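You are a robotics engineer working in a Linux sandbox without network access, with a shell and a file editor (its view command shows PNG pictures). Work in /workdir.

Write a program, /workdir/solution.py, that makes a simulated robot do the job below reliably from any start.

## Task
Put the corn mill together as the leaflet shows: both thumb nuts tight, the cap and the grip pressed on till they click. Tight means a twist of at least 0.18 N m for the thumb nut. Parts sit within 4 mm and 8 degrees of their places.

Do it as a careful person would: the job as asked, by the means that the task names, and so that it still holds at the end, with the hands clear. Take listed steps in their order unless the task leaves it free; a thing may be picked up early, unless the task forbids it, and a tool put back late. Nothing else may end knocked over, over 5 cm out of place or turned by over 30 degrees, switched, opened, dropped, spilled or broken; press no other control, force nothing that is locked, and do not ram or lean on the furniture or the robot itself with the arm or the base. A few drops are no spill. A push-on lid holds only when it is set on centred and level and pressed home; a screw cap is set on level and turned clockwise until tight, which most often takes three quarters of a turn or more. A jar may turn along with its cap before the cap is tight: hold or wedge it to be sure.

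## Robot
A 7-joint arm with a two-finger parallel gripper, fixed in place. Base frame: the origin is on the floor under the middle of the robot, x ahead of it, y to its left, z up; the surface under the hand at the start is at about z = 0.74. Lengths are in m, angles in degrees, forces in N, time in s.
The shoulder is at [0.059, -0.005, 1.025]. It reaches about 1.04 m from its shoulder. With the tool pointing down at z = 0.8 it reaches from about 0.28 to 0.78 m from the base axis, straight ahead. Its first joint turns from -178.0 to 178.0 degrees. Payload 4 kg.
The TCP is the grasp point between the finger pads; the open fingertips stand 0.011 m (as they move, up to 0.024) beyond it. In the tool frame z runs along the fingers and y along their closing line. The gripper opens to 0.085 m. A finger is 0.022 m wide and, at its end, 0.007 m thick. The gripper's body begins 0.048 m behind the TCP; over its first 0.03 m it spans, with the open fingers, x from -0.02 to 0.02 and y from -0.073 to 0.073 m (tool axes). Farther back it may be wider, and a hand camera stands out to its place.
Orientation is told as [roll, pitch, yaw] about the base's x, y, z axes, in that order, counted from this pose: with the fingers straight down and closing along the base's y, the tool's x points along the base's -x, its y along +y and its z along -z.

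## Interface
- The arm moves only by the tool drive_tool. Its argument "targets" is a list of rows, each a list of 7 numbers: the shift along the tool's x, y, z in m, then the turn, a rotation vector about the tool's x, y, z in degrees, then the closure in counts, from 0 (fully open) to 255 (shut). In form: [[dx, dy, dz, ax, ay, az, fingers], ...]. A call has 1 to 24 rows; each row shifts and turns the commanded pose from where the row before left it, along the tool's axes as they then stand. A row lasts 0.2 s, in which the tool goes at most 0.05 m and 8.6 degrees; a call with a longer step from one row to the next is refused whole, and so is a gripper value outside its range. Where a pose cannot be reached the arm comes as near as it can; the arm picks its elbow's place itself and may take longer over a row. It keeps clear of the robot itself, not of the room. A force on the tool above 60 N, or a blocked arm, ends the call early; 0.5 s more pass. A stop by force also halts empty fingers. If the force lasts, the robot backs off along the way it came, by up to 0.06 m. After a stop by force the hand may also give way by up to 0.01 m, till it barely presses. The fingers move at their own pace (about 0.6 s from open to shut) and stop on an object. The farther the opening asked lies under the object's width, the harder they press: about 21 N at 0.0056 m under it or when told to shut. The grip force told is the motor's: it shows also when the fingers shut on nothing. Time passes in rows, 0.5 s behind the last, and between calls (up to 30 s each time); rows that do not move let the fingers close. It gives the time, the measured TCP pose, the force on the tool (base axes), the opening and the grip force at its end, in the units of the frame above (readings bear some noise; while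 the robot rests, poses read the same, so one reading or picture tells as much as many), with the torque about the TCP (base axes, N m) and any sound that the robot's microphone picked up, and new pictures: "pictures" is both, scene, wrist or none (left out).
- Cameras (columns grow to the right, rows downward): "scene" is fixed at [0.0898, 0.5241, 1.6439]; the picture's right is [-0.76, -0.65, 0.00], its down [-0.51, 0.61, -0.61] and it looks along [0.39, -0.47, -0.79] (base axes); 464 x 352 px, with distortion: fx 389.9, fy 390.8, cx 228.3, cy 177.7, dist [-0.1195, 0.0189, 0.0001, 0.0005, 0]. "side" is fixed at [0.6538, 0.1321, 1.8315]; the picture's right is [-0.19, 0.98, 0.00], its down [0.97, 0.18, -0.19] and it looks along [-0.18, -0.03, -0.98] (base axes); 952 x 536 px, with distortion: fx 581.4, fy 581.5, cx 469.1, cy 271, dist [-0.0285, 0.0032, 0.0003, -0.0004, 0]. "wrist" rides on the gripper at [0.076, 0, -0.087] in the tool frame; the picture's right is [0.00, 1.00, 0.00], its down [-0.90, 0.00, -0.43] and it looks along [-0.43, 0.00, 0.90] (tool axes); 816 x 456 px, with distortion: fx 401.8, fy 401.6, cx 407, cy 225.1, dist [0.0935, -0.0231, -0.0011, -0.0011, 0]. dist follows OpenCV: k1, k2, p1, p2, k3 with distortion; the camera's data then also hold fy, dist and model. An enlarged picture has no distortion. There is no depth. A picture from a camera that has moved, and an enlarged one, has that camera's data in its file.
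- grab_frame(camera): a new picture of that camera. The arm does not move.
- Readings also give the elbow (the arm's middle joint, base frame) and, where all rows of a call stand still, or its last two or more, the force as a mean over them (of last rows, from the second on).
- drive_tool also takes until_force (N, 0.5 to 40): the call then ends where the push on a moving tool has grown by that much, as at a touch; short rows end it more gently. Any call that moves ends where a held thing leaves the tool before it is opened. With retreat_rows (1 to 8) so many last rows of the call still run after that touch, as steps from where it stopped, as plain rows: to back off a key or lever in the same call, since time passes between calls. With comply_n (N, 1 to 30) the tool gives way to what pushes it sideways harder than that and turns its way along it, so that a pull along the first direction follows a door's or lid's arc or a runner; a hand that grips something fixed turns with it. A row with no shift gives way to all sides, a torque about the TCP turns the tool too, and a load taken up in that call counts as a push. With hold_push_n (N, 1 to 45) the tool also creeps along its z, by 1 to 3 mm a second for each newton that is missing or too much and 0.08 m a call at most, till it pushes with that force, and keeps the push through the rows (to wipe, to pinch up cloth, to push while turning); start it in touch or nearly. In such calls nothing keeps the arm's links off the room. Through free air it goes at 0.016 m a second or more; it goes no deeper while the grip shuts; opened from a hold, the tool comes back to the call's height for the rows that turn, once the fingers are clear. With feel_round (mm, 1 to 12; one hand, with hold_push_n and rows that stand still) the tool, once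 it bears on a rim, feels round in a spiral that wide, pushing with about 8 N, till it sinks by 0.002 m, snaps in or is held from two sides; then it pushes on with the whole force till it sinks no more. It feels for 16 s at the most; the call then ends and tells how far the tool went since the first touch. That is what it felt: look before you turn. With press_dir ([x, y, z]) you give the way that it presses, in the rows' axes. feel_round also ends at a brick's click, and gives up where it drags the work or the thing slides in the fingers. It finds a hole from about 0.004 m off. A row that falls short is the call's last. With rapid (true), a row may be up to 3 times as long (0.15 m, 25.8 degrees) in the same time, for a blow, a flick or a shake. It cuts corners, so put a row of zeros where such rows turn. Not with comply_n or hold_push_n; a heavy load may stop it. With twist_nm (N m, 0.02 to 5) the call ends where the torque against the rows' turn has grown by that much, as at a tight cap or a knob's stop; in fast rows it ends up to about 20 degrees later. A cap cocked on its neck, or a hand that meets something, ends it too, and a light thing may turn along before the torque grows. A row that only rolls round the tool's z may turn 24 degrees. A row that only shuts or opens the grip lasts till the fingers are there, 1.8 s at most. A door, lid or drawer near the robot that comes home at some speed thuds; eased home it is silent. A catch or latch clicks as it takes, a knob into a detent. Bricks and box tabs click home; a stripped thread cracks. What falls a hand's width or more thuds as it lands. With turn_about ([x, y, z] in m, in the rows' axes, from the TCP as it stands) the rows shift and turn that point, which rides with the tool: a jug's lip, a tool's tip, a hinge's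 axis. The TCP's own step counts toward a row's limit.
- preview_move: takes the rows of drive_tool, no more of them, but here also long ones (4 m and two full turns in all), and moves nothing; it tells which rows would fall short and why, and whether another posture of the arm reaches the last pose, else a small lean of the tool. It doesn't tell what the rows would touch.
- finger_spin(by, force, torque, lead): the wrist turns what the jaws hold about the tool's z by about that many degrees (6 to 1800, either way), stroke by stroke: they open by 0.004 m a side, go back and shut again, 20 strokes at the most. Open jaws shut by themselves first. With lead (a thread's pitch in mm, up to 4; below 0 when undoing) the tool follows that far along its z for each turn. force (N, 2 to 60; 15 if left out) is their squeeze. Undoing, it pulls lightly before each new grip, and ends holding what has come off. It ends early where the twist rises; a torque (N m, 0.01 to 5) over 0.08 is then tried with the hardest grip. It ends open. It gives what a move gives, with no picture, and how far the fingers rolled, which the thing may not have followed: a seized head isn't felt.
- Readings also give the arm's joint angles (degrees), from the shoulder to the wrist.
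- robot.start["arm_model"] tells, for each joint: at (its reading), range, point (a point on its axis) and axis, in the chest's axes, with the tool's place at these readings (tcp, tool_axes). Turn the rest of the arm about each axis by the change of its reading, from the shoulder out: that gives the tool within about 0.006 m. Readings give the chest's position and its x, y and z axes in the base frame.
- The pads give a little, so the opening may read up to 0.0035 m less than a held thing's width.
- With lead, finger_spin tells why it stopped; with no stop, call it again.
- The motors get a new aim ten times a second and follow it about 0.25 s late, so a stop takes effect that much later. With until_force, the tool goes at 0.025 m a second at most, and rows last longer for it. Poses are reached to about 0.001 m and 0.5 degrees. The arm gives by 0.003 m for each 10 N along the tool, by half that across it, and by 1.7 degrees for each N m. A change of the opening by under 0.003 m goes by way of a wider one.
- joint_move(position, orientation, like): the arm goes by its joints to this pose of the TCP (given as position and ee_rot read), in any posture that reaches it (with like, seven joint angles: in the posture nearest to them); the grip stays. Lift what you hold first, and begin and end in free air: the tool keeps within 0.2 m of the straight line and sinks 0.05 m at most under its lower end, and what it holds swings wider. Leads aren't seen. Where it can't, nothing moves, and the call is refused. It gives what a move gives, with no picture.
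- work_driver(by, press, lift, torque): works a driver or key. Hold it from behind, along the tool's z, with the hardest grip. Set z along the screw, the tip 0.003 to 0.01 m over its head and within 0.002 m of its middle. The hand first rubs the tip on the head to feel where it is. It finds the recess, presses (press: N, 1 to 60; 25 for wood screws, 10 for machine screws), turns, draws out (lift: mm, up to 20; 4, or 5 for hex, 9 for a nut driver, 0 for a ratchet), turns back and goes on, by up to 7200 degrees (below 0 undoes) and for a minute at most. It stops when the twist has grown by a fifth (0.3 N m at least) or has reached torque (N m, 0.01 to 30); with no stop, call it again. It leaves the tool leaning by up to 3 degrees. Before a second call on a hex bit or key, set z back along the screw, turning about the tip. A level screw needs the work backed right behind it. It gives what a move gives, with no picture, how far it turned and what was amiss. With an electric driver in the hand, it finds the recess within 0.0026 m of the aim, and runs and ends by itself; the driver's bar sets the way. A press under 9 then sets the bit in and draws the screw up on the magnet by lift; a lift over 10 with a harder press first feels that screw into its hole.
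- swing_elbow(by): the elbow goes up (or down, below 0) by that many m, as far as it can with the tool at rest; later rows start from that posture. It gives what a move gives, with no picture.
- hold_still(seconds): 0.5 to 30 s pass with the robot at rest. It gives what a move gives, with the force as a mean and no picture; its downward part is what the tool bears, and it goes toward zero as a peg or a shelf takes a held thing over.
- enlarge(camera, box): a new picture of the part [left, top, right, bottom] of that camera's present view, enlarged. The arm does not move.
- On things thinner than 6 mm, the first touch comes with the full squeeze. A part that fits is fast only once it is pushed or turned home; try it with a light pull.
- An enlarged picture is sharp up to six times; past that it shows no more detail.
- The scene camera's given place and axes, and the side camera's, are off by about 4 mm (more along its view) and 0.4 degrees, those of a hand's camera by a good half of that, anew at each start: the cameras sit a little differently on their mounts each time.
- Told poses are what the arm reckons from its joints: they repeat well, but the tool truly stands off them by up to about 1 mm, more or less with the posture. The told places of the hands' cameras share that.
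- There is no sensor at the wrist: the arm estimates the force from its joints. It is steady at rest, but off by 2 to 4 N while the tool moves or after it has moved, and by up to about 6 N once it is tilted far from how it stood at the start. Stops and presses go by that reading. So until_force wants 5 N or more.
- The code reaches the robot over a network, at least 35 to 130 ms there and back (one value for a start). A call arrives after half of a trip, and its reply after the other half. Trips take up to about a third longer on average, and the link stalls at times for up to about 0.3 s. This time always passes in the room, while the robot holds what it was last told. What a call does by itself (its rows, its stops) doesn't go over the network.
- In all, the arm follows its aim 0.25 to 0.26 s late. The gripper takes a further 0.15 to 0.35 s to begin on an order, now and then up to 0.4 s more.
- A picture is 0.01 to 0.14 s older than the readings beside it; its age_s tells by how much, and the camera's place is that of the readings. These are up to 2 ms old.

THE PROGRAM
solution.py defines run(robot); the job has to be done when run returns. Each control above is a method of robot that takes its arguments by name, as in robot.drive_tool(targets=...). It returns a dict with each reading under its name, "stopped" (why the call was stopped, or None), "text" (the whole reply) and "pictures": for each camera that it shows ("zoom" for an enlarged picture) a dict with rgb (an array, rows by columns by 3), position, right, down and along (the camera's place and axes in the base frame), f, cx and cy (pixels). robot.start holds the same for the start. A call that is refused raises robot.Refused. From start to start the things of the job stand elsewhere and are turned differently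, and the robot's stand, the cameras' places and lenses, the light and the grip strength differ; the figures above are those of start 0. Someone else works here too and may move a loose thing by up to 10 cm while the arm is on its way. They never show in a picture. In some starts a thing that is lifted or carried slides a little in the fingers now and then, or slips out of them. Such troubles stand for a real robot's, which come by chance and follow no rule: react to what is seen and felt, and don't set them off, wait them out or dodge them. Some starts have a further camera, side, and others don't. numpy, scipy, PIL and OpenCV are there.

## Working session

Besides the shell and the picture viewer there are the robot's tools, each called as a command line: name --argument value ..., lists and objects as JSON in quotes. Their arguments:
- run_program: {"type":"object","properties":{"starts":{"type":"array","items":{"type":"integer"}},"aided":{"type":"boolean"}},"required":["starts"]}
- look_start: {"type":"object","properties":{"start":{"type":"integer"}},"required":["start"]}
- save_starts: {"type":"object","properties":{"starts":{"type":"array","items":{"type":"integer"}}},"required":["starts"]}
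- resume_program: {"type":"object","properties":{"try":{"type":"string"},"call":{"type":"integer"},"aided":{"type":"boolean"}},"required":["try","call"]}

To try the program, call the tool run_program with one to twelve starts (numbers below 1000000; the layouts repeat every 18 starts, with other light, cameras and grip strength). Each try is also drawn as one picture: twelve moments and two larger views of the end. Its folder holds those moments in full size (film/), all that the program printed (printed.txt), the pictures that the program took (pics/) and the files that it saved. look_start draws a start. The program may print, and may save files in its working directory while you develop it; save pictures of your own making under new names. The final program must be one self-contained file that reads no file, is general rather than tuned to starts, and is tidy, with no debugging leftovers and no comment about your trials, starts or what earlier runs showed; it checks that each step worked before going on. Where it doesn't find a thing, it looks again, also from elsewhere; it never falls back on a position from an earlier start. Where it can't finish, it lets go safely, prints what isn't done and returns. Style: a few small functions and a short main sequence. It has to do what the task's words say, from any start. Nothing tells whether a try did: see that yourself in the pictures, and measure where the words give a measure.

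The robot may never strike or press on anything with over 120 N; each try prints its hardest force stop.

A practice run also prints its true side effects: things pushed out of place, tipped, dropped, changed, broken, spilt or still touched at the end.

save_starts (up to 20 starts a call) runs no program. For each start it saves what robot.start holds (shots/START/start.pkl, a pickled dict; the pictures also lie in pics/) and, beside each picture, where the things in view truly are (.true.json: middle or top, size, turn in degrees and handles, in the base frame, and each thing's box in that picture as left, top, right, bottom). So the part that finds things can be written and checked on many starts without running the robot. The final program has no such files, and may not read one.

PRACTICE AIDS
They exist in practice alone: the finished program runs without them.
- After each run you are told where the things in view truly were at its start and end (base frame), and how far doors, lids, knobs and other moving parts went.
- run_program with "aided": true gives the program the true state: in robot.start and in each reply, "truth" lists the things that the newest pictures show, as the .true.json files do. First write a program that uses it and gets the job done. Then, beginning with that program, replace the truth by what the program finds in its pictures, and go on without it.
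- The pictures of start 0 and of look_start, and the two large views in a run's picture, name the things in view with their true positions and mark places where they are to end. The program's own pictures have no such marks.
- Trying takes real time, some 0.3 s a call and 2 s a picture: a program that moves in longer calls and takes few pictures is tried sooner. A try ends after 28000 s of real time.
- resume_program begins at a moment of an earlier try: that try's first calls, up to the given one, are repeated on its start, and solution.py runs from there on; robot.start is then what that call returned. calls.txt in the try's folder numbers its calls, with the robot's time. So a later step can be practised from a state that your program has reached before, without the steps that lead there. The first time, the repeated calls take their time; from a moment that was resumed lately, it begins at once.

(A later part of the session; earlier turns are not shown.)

run_program --starts '[163,166,167,168,169,170,172,173,174,175,176,177]'

```text
start 163: the program ran to its end; ended at 1159 s after 481 calls; force stops 0; side effects: none; picture: runs/032_start163/film.png
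truly, at the start (base frame, m): mill body middle [0.661, 0.137, 0.825], turned -32.0 degrees; meal drawer middle [0.68, 0.327, 0.772], turned -122.0 degrees; burr ring middle [0.504, 0.427, 0.765], turned 61.0 degrees; burr spindle middle [0.584, 0.472, 0.815], turned -176.0 degrees; copper hopper middle [0.737, 0.499, 0.778], turned 67.0 degrees; bridge bar middle [0.52, -0.226, 0.757], turned 7.0 degrees; mill crank middle [0.747, -0.196, 0.766], turned -34.0 degrees; thumb nut middle [0.451, 0.283, 0.747], turned 104.0 degrees; thumb nut middle [0.486, 0.184, 0.747], turned 19.0 degrees; spindle cap middle [0.758, -0.11, 0.749], turned 115.0 degrees; crank grip middle [0.493, 0.009, 0.773], turned 178.0 degrees; crank board middle [0.615, -0.11, 0.746], turned -90.0 degrees
truly, at the end (base frame, m): mill body middle [0.627, 0.129, 0.825], turned -37.0 degrees; meal drawer middle [0.611, 0.11, 0.774], turned -37.0 degrees; burr ring middle [0.627, 0.129, 0.835], turned -53.0 degrees; burr spindle middle [0.627, 0.13, 0.885], turned -37.0 degrees; copper hopper middle [0.627, 0.127, 0.858], turned -26.0 degrees; bridge bar middle [0.627, 0.13, 0.897], turned -37.0 degrees; mill crank middle [0.666, 0.102, 0.934], turned -37.0 degrees; thumb nut middle [0.572, 0.17, 0.909], turned 128.0 degrees; thumb nut middle [0.681, 0.089, 0.909], turned 55.0 degrees; spindle cap middle [0.627, 0.13, 0.948], turned 78.0 degrees; crank grip middle [0.705, 0.073, 0.947], turned -145.0 degrees; mill leaflet middle [0.89, 0.12, 0.873], turned -89.0 degrees
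Mounting the nut: the fingers did not shut on the nut as they should.
The mill is put together.

start 166: the program ran to its end; ended at 1033 s after 456 calls; force stops 0; side effects: none; picture: runs/032_start166/film.png
truly, at the start (base frame, m): mill body middle [0.657, 0.06, 0.825], turned -80.0 degrees; meal drawer middle [0.741, 0.354, 0.768], turned -91.0 degrees; burr ring middle [0.535, 0.456, 0.765], turned -48.0 degrees; burr spindle middle [0.73, 0.42, 0.803], turned -17.0 degrees; copper hopper middle [0.44, 0.24, 0.774], turned 160.0 degrees; bridge bar middle [0.349, -0.11, 0.745], turned 90.0 degrees; mill crank middle [0.618, -0.146, 0.767], turned -77.0 degrees; thumb nut middle [0.488, 0.003, 0.747], turned -113.0 degrees; thumb nut middle [0.69, -0.229, 0.759], turned -27.0 degrees; spindle cap middle [0.46, -0.072, 0.749], turned -78.0 degrees; crank grip middle [0.525, -0.052, 0.761], turned 75.0 degrees; crank board middle [0.615, -0.21, 0.746], turned -90.0 degrees; checked napkin middle [0.69, -0.452, 0.758], its own corners [[0.743, -0.419, 0.741], [0.776, -0.475, 0.763], [0.693, -0.515, 0.741], [0.596, -0.356, 0.741]], 24% lying open
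truly, at the end (base frame, m): mill body middle [0.657, 0.06, 0.825], turned -80.0 degrees; meal drawer middle [0.633, 0.054, 0.774], turned -80.0 degrees; burr ring middle [0.657, 0.06, 0.835], turned 135.0 degrees; burr spindle middle [0.658, 0.06, 0.885], turned -81.0 degrees; copper hopper middle [0.657, 0.061, 0.858], turned -56.0 degrees; bridge bar middle [0.657, 0.061, 0.897], turned -79.0 degrees; mill crank middle [0.666, 0.013, 0.934], turned -80.0 degrees; thumb nut middle [0.645, 0.127, 0.909], turned 64.0 degrees; thumb nut middle [0.669, -0.007, 0.909], turned 75.0 degrees; spindle cap middle [0.658, 0.06, 0.948], turned 4.0 degrees; crank grip middle [0.674, -0.035, 0.947], turned 135.0 degrees; mill leaflet middle [0.887, 0.021, 0.873], turned -89.0 degrees; hopper board middle [0.582, 0.331, 0.746], turned -91.0 degrees; crank board middle [0.615, -0.21, 0.746], turned -90.0 degrees
The mill is put together.

start 167: the program ran to its end; ended at 1045 s after 442 calls; force stops 0; side effects: none; picture: runs/032_start167/film.png
truly, at the start (base frame, m): mill body middle [0.68, 0.088, 0.825], turned -95.0 degrees; meal drawer middle [0.679, 0.31, 0.772], turned -141.0 degrees; burr ring middle [0.474, 0.092, 0.753], turned -135.0 degrees; burr spindle middle [0.511, 0.423, 0.815], turned 89.0 degrees; copper hopper middle [0.439, 0.342, 0.772], turned 168.0 degrees; bridge bar middle [0.793, -0.155, 0.752], turned -2.0 degrees; mill crank middle [0.647, -0.144, 0.767], turned -75.0 degrees; thumb nut middle [0.519, -0.326, 0.747], turned 128.0 degrees; thumb nut middle [0.519, -0.238, 0.759], turned 168.0 degrees; spindle cap middle [0.652, -0.248, 0.761], turned -3.0 degrees; crank grip middle [0.454, -0.056, 0.761],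 turned -177.0 degrees
truly, at the end (base frame, m): mill body middle [0.68, 0.088, 0.825], turned -95.0 degrees; meal drawer middle [0.655, 0.091, 0.774], turned -95.0 degrees; burr ring middle [0.68, 0.089, 0.835], turned 44.0 degrees; burr spindle middle [0.68, 0.088, 0.885], turned -95.0 degrees; copper hopper middle [0.679, 0.089, 0.858], turned -51.0 degrees; bridge bar middle [0.68, 0.087, 0.897], turned -95.0 degrees; mill crank middle [0.676, 0.04, 0.934], turned -95.0 degrees; thumb nut middle [0.673, 0.021, 0.909], turned 165.0 degrees; thumb nut middle [0.686, 0.156, 0.909], turned 12.0 degrees; spindle cap middle [0.68, 0.088, 0.948], turned 52.0 degrees; crank grip middle [0.672, -0.008, 0.947], turned -136.0 degrees; mill leaflet middle [0.883, 0.115, 0.873], turned -93.0 degrees; crank board middle [0.615, -0.16, 0.746], turned -90.0 degrees; hopper board middle [0.597, 0.352, 0.746], turned -99.0 degrees
The mill is put together.

start 168: the program ran to its end; ended at 1457 s after 698 calls; force stops 0; side effects: none; picture: runs/032_start168/film.png
truly, at the start (base frame, m): mill body middle [0.643, 0.055, 0.825], turned 17.0 degrees; meal drawer middle [0.643, 0.236, 0.772], turned -87.0 degrees; burr ring middle [0.554, 0.352, 0.765], turned -81.0 degrees; burr spindle middle [0.458, 0.204, 0.803], turned 61.0 degrees; copper hopper middle [0.74, 0.428, 0.773], turned -5.0 degrees; bridge bar middle [0.662, -0.289, 0.757], turned 155.0 degrees; mill crank middle [0.467, -0.294, 0.762], turned -64.0 degrees; thumb nut middle [0.75, -0.093, 0.752], turned -93.0 degrees; thumb nut middle [0.468, -0.099, 0.747], turned -109.0 degrees; spindle cap middle [0.569, -0.207, 0.761], turned 151.0 degrees; crank grip middle [0.603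, -0.152, 0.773], turned -135.0 degrees; crank board middle [0.615, -0.21, 0.746], turned -90.0 degrees
truly, at the end (base frame, m): mill body middle [0.608, 0.052, 0.825], turned 16.0 degrees; meal drawer middle [0.615, 0.028, 0.774], turned 17.0 degrees; burr ring middle [0.609, 0.052, 0.835], turned 52.0 degrees; burr spindle middle [0.608, 0.052, 0.885], turned 15.0 degrees; copper hopper middle [0.608, 0.051, 0.858], turned 32.0 degrees; bridge bar middle [0.608, 0.052, 0.897], turned -164.0 degrees; mill crank middle [0.654, 0.065, 0.934], turned 16.0 degrees; thumb nut middle [0.673, 0.071, 0.909], turned -71.0 degrees; thumb nut middle [0.543, 0.033, 0.909], turned -118.0 degrees; spindle cap middle [0.608, 0.052, 0.948], turned 32.0 degrees; crank grip middle [0.701, 0.078, 0.947], turned -133.0 degrees; hopper board middle [0.604, 0.314, 0.746], turned -87.0 degrees; mill leaflet middle [0.89, 0.026, 0.873], turned -93.0 degrees
Mounting the bar: stopped in row 7: the held thing left the tool.
Mounting the nut: stopped in row 7: the held thing left the tool.
Mounting the nut: stopped in row 9: the held thing left the tool.
Mounting the grip: stopped in row 17: the held thing left the tool.
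The mill is put together.

start 169: the program ran to its end; ended at 1791 s after 946 calls; force stops 0; side effects: none; picture: runs/032_start169/film.png
truly, at the start (base frame, m): mill body middle [0.655, -0.194, 0.825], turned -91.0 degrees; meal drawer middle [0.462, -0.041, 0.769], turned 83.0 degrees; burr ring middle [0.553, 0.117, 0.765], turned 166.0 degrees; burr spindle middle [0.483, -0.143, 0.803], turned 140.0 degrees; copper hopper middle [0.674, 0.164, 0.778], turned -22.0 degrees; bridge bar middle [0.416, -0.504, 0.745], turned 120.0 degrees; mill crank middle [0.475, -0.275, 0.761], turned 116.0 degrees; thumb nut middle [0.535, -0.559, 0.759], turned 117.0 degrees; thumb nut middle [0.64, -0.348, 0.759], turned 62.0 degrees; spindle cap middle [0.525, -0.364, 0.761], turned -20.0 degrees; crank grip middle [0.603, -0.523, 0.773], turned 37.0 degrees; hopper board middle [0.604, 0.068, 0.746], turned -89.0 degrees; mill leaflet middle [0.885, -0.209, 0.873], turned -91.0 degrees
truly, at the end (base frame, m): mill body middle [0.655, -0.194, 0.825], turned -91.0 degrees; meal drawer middle [0.63, -0.194, 0.774], turned -91.0 degrees; burr ring middle [0.656, -0.195, 0.835], turned -155.0 degrees; burr spindle middle [0.656, -0.194, 0.885], turned -1.0 degrees; copper hopper middle [0.655, -0.195, 0.858], turned -71.0 degrees; bridge bar middle [0.656, -0.195, 0.897], turned 89.0 degrees; mill crank middle [0.655, -0.242, 0.934], turned -91.0 degrees; thumb nut middle [0.657, -0.126, 0.909], turned -159.0 degrees; thumb nut middle [0.654, -0.262, 0.909], turned 134.0 degrees; spindle cap middle [0.656, -0.194, 0.948], turned 84.0 degrees; crank grip middle [0.654, -0.291, 0.947], turned -22.0 degrees; crank board middle [0.629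, -0.439, 0.746], turned -91.0 degrees; mill leaflet middle [0.885, -0.209, 0.873], turned -91.0 degrees
Mounting the drawer: the drawer is not where it was.
Mounting the drawer: the drawer does not go into its opening.
Mounting the drawer: the drawer does not go into its opening.
Mounting the drawer: the drawer does not go into its opening.
Mounting the drawer: the drawer does not go into its opening.
Mounting the drawer: the drawer does not go into its opening.
Mounting the drawer: the drawer does not go into its opening.
The mill is put together.

start 170: the program ran to its end; ended at 1334 s after 625 calls; force stops 0; side effects: none; picture: runs/032_start170/film.png
truly, at the start (base frame, m): mill body middle [0.418, -0.371, 0.825], turned -120.0 degrees; meal drawer middle [0.665, -0.34, 0.772], turned 146.0 degrees; burr ring middle [0.526, -0.55, 0.753], turned -137.0 degrees; burr spindle middle [0.571, -0.09, 0.75], turned -93.0 degrees; copper hopper middle [0.725, -0.193, 0.778], turned 67.0 degrees; bridge bar middle [0.359, -0.766, 0.756], turned 146.0 degrees; mill crank middle [0.38, -0.6, 0.767], turned -114.0 degrees; thumb nut middle [0.445, -0.738, 0.747], turned -5.0 degrees; thumb nut middle [0.274, -0.582, 0.759], turned -14.0 degrees; spindle cap middle [0.493, -0.598, 0.749], turned 79.0 degrees; crank grip middle [0.199, -0.52, 0.761], turned 161.0 degrees; hopper board middle [0.688, -0.274, 0.746], turned -133.0 degrees; crank board middle [0.322, -0.619, 0.746], turned -135.0 degrees; mill leaflet middle [0.678, -0.624, 0.873], turned -135.0 degrees
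truly, at the end (base frame, m): mill body middle [0.418, -0.371, 0.825], turned -120.0 degrees; meal drawer middle [0.397, -0.357, 0.774], turned -120.0 degrees; burr ring middle [0.418, -0.371, 0.835], turned 127.0 degrees; burr spindle middle [0.419, -0.371, 0.885], turned -121.0 degrees; copper hopper middle [0.418, -0.37, 0.858], turned -105.0 degrees; bridge bar middle [0.419, -0.371, 0.897], turned 60.0 degrees; mill crank middle [0.394, -0.412, 0.934], turned -121.0 degrees; thumb nut middle [0.384, -0.43, 0.909], turned 72.0 degrees; thumb nut middle [0.452, -0.312, 0.909], turned 106.0 degrees; spindle cap middle [0.419, -0.371, 0.948], turned -116.0 degrees; crank grip middle [0.369, -0.453, 0.947], turned -138.0 degrees; crank board middle [0.322, -0.619, 0.746], turned -135.0 degrees
The mill is put together.

start 172: the program ran to its end; ended at 1384 s after 627 calls; force stops 0; side effects: none; picture: runs/032_start172/film.png
truly, at the start (base frame, m): mill body middle [0.443, -0.083, 0.825], turned 173.0 degrees; meal drawer middle [0.712, 0.025, 0.768], turned 25.0 degrees; burr ring middle [0.451, 0.15, 0.753], turned -94.0 degrees; burr spindle middle [0.527, 0.225, 0.815], turned -54.0 degrees; copper hopper middle [0.705, 0.28, 0.778], turned 20.0 degrees; bridge bar middle [0.616, -0.371, 0.757], turned 54.0 degrees; mill crank middle [0.609, -0.075, 0.755], turned -82.0 degrees; thumb nut middle [0.747, -0.375, 0.75], turned -23.0 degrees; thumb nut middle [0.753, -0.301, 0.75], turned -96.0 degrees; spindle cap middle [0.537, -0.468, 0.761], turned -111.0 degrees; crank grip middle [0.451, -0.44, 0.754], turned 89.0 degrees; crank board middle [0.613, -0.364, 0.746], turned -95.0 degrees
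truly, at the end (base frame, m): mill body middle [0.443, -0.083, 0.825], turned 172.0 degrees; meal drawer middle [0.445, -0.058, 0.774], turned 172.0 degrees; burr ring middle [0.444, -0.084, 0.835], turned -113.0 degrees; burr spindle middle [0.443, -0.082, 0.885], turned -8.0 degrees; copper hopper middle [0.443, -0.084, 0.858], turned 21.0 degrees; bridge bar middle [0.443, -0.082, 0.897], turned -8.0 degrees; mill crank middle [0.395, -0.076, 0.934], turned 172.0 degrees; thumb nut middle [0.376, -0.074, 0.909], turned 60.0 degrees; thumb nut middle [0.51, -0.092, 0.909], turned 64.0 degrees; spindle cap middle [0.443, -0.082, 0.948], turned -58.0 degrees; crank grip middle [0.347, -0.069, 0.947], turned -15.0 degrees
Mounting the drawer: the drawer does not go into its opening.
The mill is put together.

start 173: the program ran to its end; ended at 1197 s after 512 calls; force stops 0; side effects: none; picture: runs/032_start173/film.png
truly, at the start (base frame, m): mill body middle [0.614, 0.021, 0.825], turned -88.0 degrees; meal drawer middle [0.605, 0.255, 0.772], turned -76.0 degrees; burr ring middle [0.557, 0.378, 0.765], turned -138.0 degrees; burr spindle middle [0.471, 0.1, 0.803], turned 180.0 degrees; copper hopper middle [0.747, 0.371, 0.778], turned -42.0 degrees; bridge bar middle [0.402, -0.215, 0.745], turned -153.0 degrees; mill crank middle [0.439, -0.011, 0.755], turned 67.0 degrees; thumb nut middle [0.662, -0.318, 0.759], turned -86.0 degrees; thumb nut middle [0.651, -0.143, 0.759], turned 73.0 degrees; spindle cap middle [0.76, -0.077, 0.749], turned -165.0 degrees; crank grip middle [0.56, -0.117, 0.773], turned -25.0 degrees
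truly, at the end (base frame, m): mill body middle [0.614, 0.021, 0.825], turned -88.0 degrees; meal drawer middle [0.589, 0.021, 0.774], turned -88.0 degrees; burr ring middle [0.615, 0.021, 0.835], turned -113.0 degrees; burr spindle middle [0.614, 0.021, 0.885], turned 3.0 degrees; copper hopper middle [0.616, 0.021, 0.858], turned -156.0 degrees; bridge bar middle [0.615, 0.021, 0.897], turned 92.0 degrees; mill crank middle [0.617, -0.027, 0.934], turned -87.0 degrees; thumb nut middle [0.617, -0.047, 0.909], turned -176.0 degrees; thumb nut middle [0.612, 0.089, 0.909], turned -16.0 degrees; spindle cap middle [0.614, 0.021, 0.948], turned -95.0 degrees; crank grip middle [0.619, -0.076, 0.947], turned -17.0 degrees; mill leaflet middle [0.885, 0.04, 0.873], turned -90.0 degrees; crank board middle [0.615, -0.21, 0.746], turned -90.0 degrees
Mounting the cap: the cap has slid in the fingers.
The mill is put together.

start 174: the program ran to its end; ended at 1257 s after 584 calls; force stops 0; side effects: none; picture: runs/032_start174/film.png
truly, at the start (base frame, m): mill body middle [0.548, 0.101, 0.825], turned -145.0 degrees; meal drawer middle [0.444, 0.384, 0.76], turned -171.0 degrees; burr ring middle [0.721, 0.145, 0.753], turned -67.0 degrees; burr spindle middle [0.55, 0.471, 0.815], turned -154.0 degrees; copper hopper middle [0.653, 0.347, 0.778], turned 104.0 degrees; bridge bar middle [0.735, -0.093, 0.757], turned -94.0 degrees; mill crank middle [0.642, -0.213, 0.767], turned -77.0 degrees; thumb nut middle [0.46, -0.205, 0.747], turned 119.0 degrees; thumb nut middle [0.475, -0.053, 0.747], turned -121.0 degrees; spindle cap middle [0.522, -0.325, 0.749], turned 118.0 degrees; crank grip middle [0.457, -0.101, 0.761], turned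 10.0 degrees; crank board middle [0.615, -0.16, 0.746], turned -90.0 degrees; checked napkin middle [0.69, -0.402, 0.758], its own corners [[0.743, -0.369, 0.741], [0.776, -0.425, 0.763], [0.693, -0.465, 0.741], [0.596, -0.306, 0.741]], 24% lying open
truly, at the end (base frame, m): mill body middle [0.548, 0.101, 0.825], turned -145.0 degrees; meal drawer middle [0.533, 0.122, 0.774], turned -145.0 degrees; burr ring middle [0.549, 0.101, 0.835], turned -89.0 degrees; burr spindle middle [0.549, 0.102, 0.885], turned -55.0 degrees; copper hopper middle [0.548, 0.101, 0.858], turned 111.0 degrees; bridge bar middle [0.548, 0.102, 0.897], turned -144.0 degrees; mill crank middle [0.51, 0.074, 0.934], turned -145.0 degrees; thumb nut middle [0.603, 0.141, 0.909], turned -90.0 degrees; thumb nut middle [0.493, 0.062, 0.909], turned -118.0 degrees; spindle cap middle [0.549, 0.102, 0.948], turned -26.0 degrees; crank grip middle [0.471, 0.046, 0.947], turned 28.0 degrees
Mounting the crank: stopped in row 7: the held thing left the tool.
Mounting the crank: stopped in row 17: the held thing left the tool.
The mill is put together.

start 175: the program ran to its end; ended at 1308 s after 568 calls; force stops 0; side effects: none; picture: runs/032_start175/film.png
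truly, at the start (base frame, m): mill body middle [0.649, 0.111, 0.825], turned 100.0 degrees; meal drawer middle [0.613, 0.276, 0.772], turned -93.0 degrees; burr ring middle [0.412, 0.233, 0.753], turned -143.0 degrees; burr spindle middle [0.465, 0.372, 0.815], turned -171.0 degrees; copper hopper middle [0.635, 0.491, 0.776], turned -143.0 degrees; bridge bar middle [0.705, -0.16, 0.757], turned -90.0 degrees; mill crank middle [0.451, 0.06, 0.755], turned 106.0 degrees; thumb nut middle [0.6, -0.025, 0.75], turned -124.0 degrees; thumb nut middle [0.438, -0.113, 0.747], turned 117.0 degrees; spindle cap middle [0.76, -0.213, 0.749], turned 172.0 degrees; crank grip middle [0.641, -0.214, 0.773], turned -17.0 degrees; crank board middle [0.615, -0.16, 0.746], turned -90.0 degrees
truly, at the end (base frame, m): mill body middle [0.556, 0.092, 0.825], turned 106.0 degrees; meal drawer middle [0.581, 0.098, 0.774], turned 106.0 degrees; burr ring middle [0.557, 0.092, 0.835], turned 120.0 degrees; burr spindle middle [0.558, 0.092, 0.885], turned -162.0 degrees; copper hopper middle [0.558, 0.092, 0.858], turned 110.0 degrees; bridge bar middle [0.557, 0.092, 0.897], turned -74.0 degrees; mill crank middle [0.544, 0.138, 0.934], turned 107.0 degrees; thumb nut middle [0.538, 0.157, 0.909], turned -175.0 degrees; thumb nut middle [0.575, 0.027, 0.909], turned -24.0 degrees; spindle cap middle [0.558, 0.092, 0.948], turned -70.0 degrees; crank grip middle [0.53, 0.184, 0.947], turned -136.0 degrees; mill leaflet middle [0.868, 0.067, 0.873], turned -87.0 degrees; hopper board middle [0.582, 0.358, 0.746], turned -93.0 degrees
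The mill is put together.

start 176: the program ran to its end; ended at 1220 s after 509 calls; force stops 0; side effects: none; picture: runs/032_start176/film.png
truly, at the start (base frame, m): mill body middle [0.692, 0.024, 0.825], turned -88.0 degrees; meal drawer middle [0.743, 0.237, 0.772], turned 128.0 degrees; burr ring middle [0.48, 0.237, 0.753], turned -48.0 degrees; burr spindle middle [0.545, 0.143, 0.803], turned 170.0 degrees; copper hopper middle [0.771, 0.408, 0.772], turned 138.0 degrees; bridge bar middle [0.73, -0.205, 0.757], turned -137.0 degrees; mill crank middle [0.536, -0.076, 0.755], turned 13.0 degrees; thumb nut middle [0.522, -0.003, 0.747], turned 84.0 degrees; thumb nut middle [0.623, -0.287, 0.759], turned 39.0 degrees; spindle cap middle [0.502, -0.192, 0.749], turned -4.0 degrees; crank grip middle [0.701, -0.1, 0.773], turned 80.0 degrees; crank board middle [0.665, -0.21, 0.746], turned -90.0 degrees
truly, at the end (base frame, m): mill body middle [0.692, 0.024, 0.825], turned -88.0 degrees; meal drawer middle [0.667, 0.023, 0.774], turned -88.0 degrees; burr ring middle [0.692, 0.024, 0.835], turned -128.0 degrees; burr spindle middle [0.692, 0.024, 0.885], turned 2.0 degrees; copper hopper middle [0.692, 0.024, 0.858], turned 31.0 degrees; bridge bar middle [0.692, 0.024, 0.897], turned 92.0 degrees; mill crank middle [0.694, -0.023, 0.934], turned -88.0 degrees; thumb nut middle [0.694, -0.044, 0.909], turned 99.0 degrees; thumb nut middle [0.689, 0.092, 0.909], turned -52.0 degrees; spindle cap middle [0.692, 0.024, 0.948], turned 58.0 degrees; crank grip middle [0.695, -0.072, 0.947], turned -95.0 degrees; crank board middle [0.665, -0.21, 0.746], turned -90.0 degrees; mill leaflet middle [0.923, 0.008, 0.873], turned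 -89.0 degrees
Mounting the drawer: the drawer does not go into its opening.
The mill is put together.

start 177: the program ran to its end; ended at 1348 s after 613 calls; force stops 0; side effects: none; picture: runs/032_start177/film.png
truly, at the start (base frame, m): mill body middle [0.577, -0.435, 0.825], turned -113.0 degrees; meal drawer middle [0.654, -0.09, 0.772], turned -141.0 degrees; burr ring middle [0.567, -0.145, 0.76], turned -1.0 degrees; burr spindle middle [0.433, -0.297, 0.803], turned 43.0 degrees; copper hopper middle [0.846, -0.17, 0.778], turned 110.0 degrees; bridge bar middle [0.405, -0.739, 0.754], turned 180.0 degrees; mill crank middle [0.299, -0.502, 0.767], turned 124.0 degrees; thumb nut middle [0.287, -0.414, 0.747], turned 61.0 degrees; thumb nut middle [0.372, -0.474, 0.759], turned 77.0 degrees; spindle cap middle [0.155, -0.539, 0.751], turned 46.0 degrees; crank grip middle [0.213, -0.511, 0.761], turned 35.0 degrees; crank board middle [0.356, -0.589, 0.746], turned -136.0 degrees
truly, at the end (base frame, m): mill body middle [0.526, -0.393, 0.825], turned -115.0 degrees; meal drawer middle [0.503, -0.384, 0.774], turned -115.0 degrees; burr ring middle [0.526, -0.393, 0.835], turned -70.0 degrees; burr spindle middle [0.527, -0.394, 0.885], turned -114.0 degrees; copper hopper middle [0.525, -0.392, 0.858], turned -48.0 degrees; bridge bar middle [0.527, -0.394, 0.897], turned -115.0 degrees; mill crank middle [0.508, -0.437, 0.934], turned -114.0 degrees; thumb nut middle [0.498, -0.455, 0.909], turned 80.0 degrees; thumb nut middle [0.555, -0.331, 0.909], turned -111.0 degrees; spindle cap middle [0.527, -0.394, 0.948], turned -167.0 degrees; crank grip middle [0.488, -0.482, 0.947], turned 3.0 degrees; mill leaflet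 middle [0.725, -0.597, 0.873], turned -135.0 degrees
Mounting the grip: stopped in row 17: the held thing left the tool.
The mill is put together.
```

```bash
cd /workdir; cmp solution.py my/final_032.py && echo same; ls src my | head -100
```

```text
same
my:
__pycache__
base.py
build.sh
c1.py
c2.py
cache_18.pkl
cache_19.pkl
cache_20.pkl
cache_21.pkl
cache_22.pkl
cache_23.pkl
cache_24.pkl
cache_25.pkl
cache_26.pkl
cache_27.pkl
cache_28.pkl
cache_29.pkl
cache_30.pkl
cache_31.pkl
cache_32.pkl
cache_33.pkl
cache_34.pkl
cache_35.pkl
callof.py
col.pkl
d1.py
d2.py
d3.py
d4.py
d5.py
d6.py
d7.py
d8.py
d9.py
data.py
dev.py
devdrop.py
devdrop2.py
devtail.py
dry.py
dryall.sh
ed.py
exact_18.pkl
exact_19.pkl
exact_20.pkl
exact_21.pkl
exact_22.pkl
exact_23.pkl
exact_24.pkl
exact_25.pkl
exact_26.pkl
exact_27.pkl
exact_28.pkl
exact_29.pkl
exact_30.pkl
exact_31.pkl
exact_32.pkl
exact_33.pkl
exact_34.pkl
exact_35.pkl
exp1.py
exp2.py
exp3.py
exp4.py
exp5.py
exp6.py
exp7.py
expbase.py
final.py
final_032.py
flip.py
flip2.py
insp.py
leaf.png
m.png
mont.py
mount9.pkl
nap_18.pkl
nap_19.pkl
nap_20.pkl
nap_21.pkl
nap_22.pkl
nap_23.pkl
nap_24.pkl
nap_25.pkl
nap_26.pkl
nap_27.pkl
nap_28.pkl
nap_29.pkl
nap_30.pkl
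nap_31.pkl
nap_32.pkl
nap_33.pkl
nap_34.pkl
nap_35.pkl
o1.txt
o2.txt
offl.py
params.py
```

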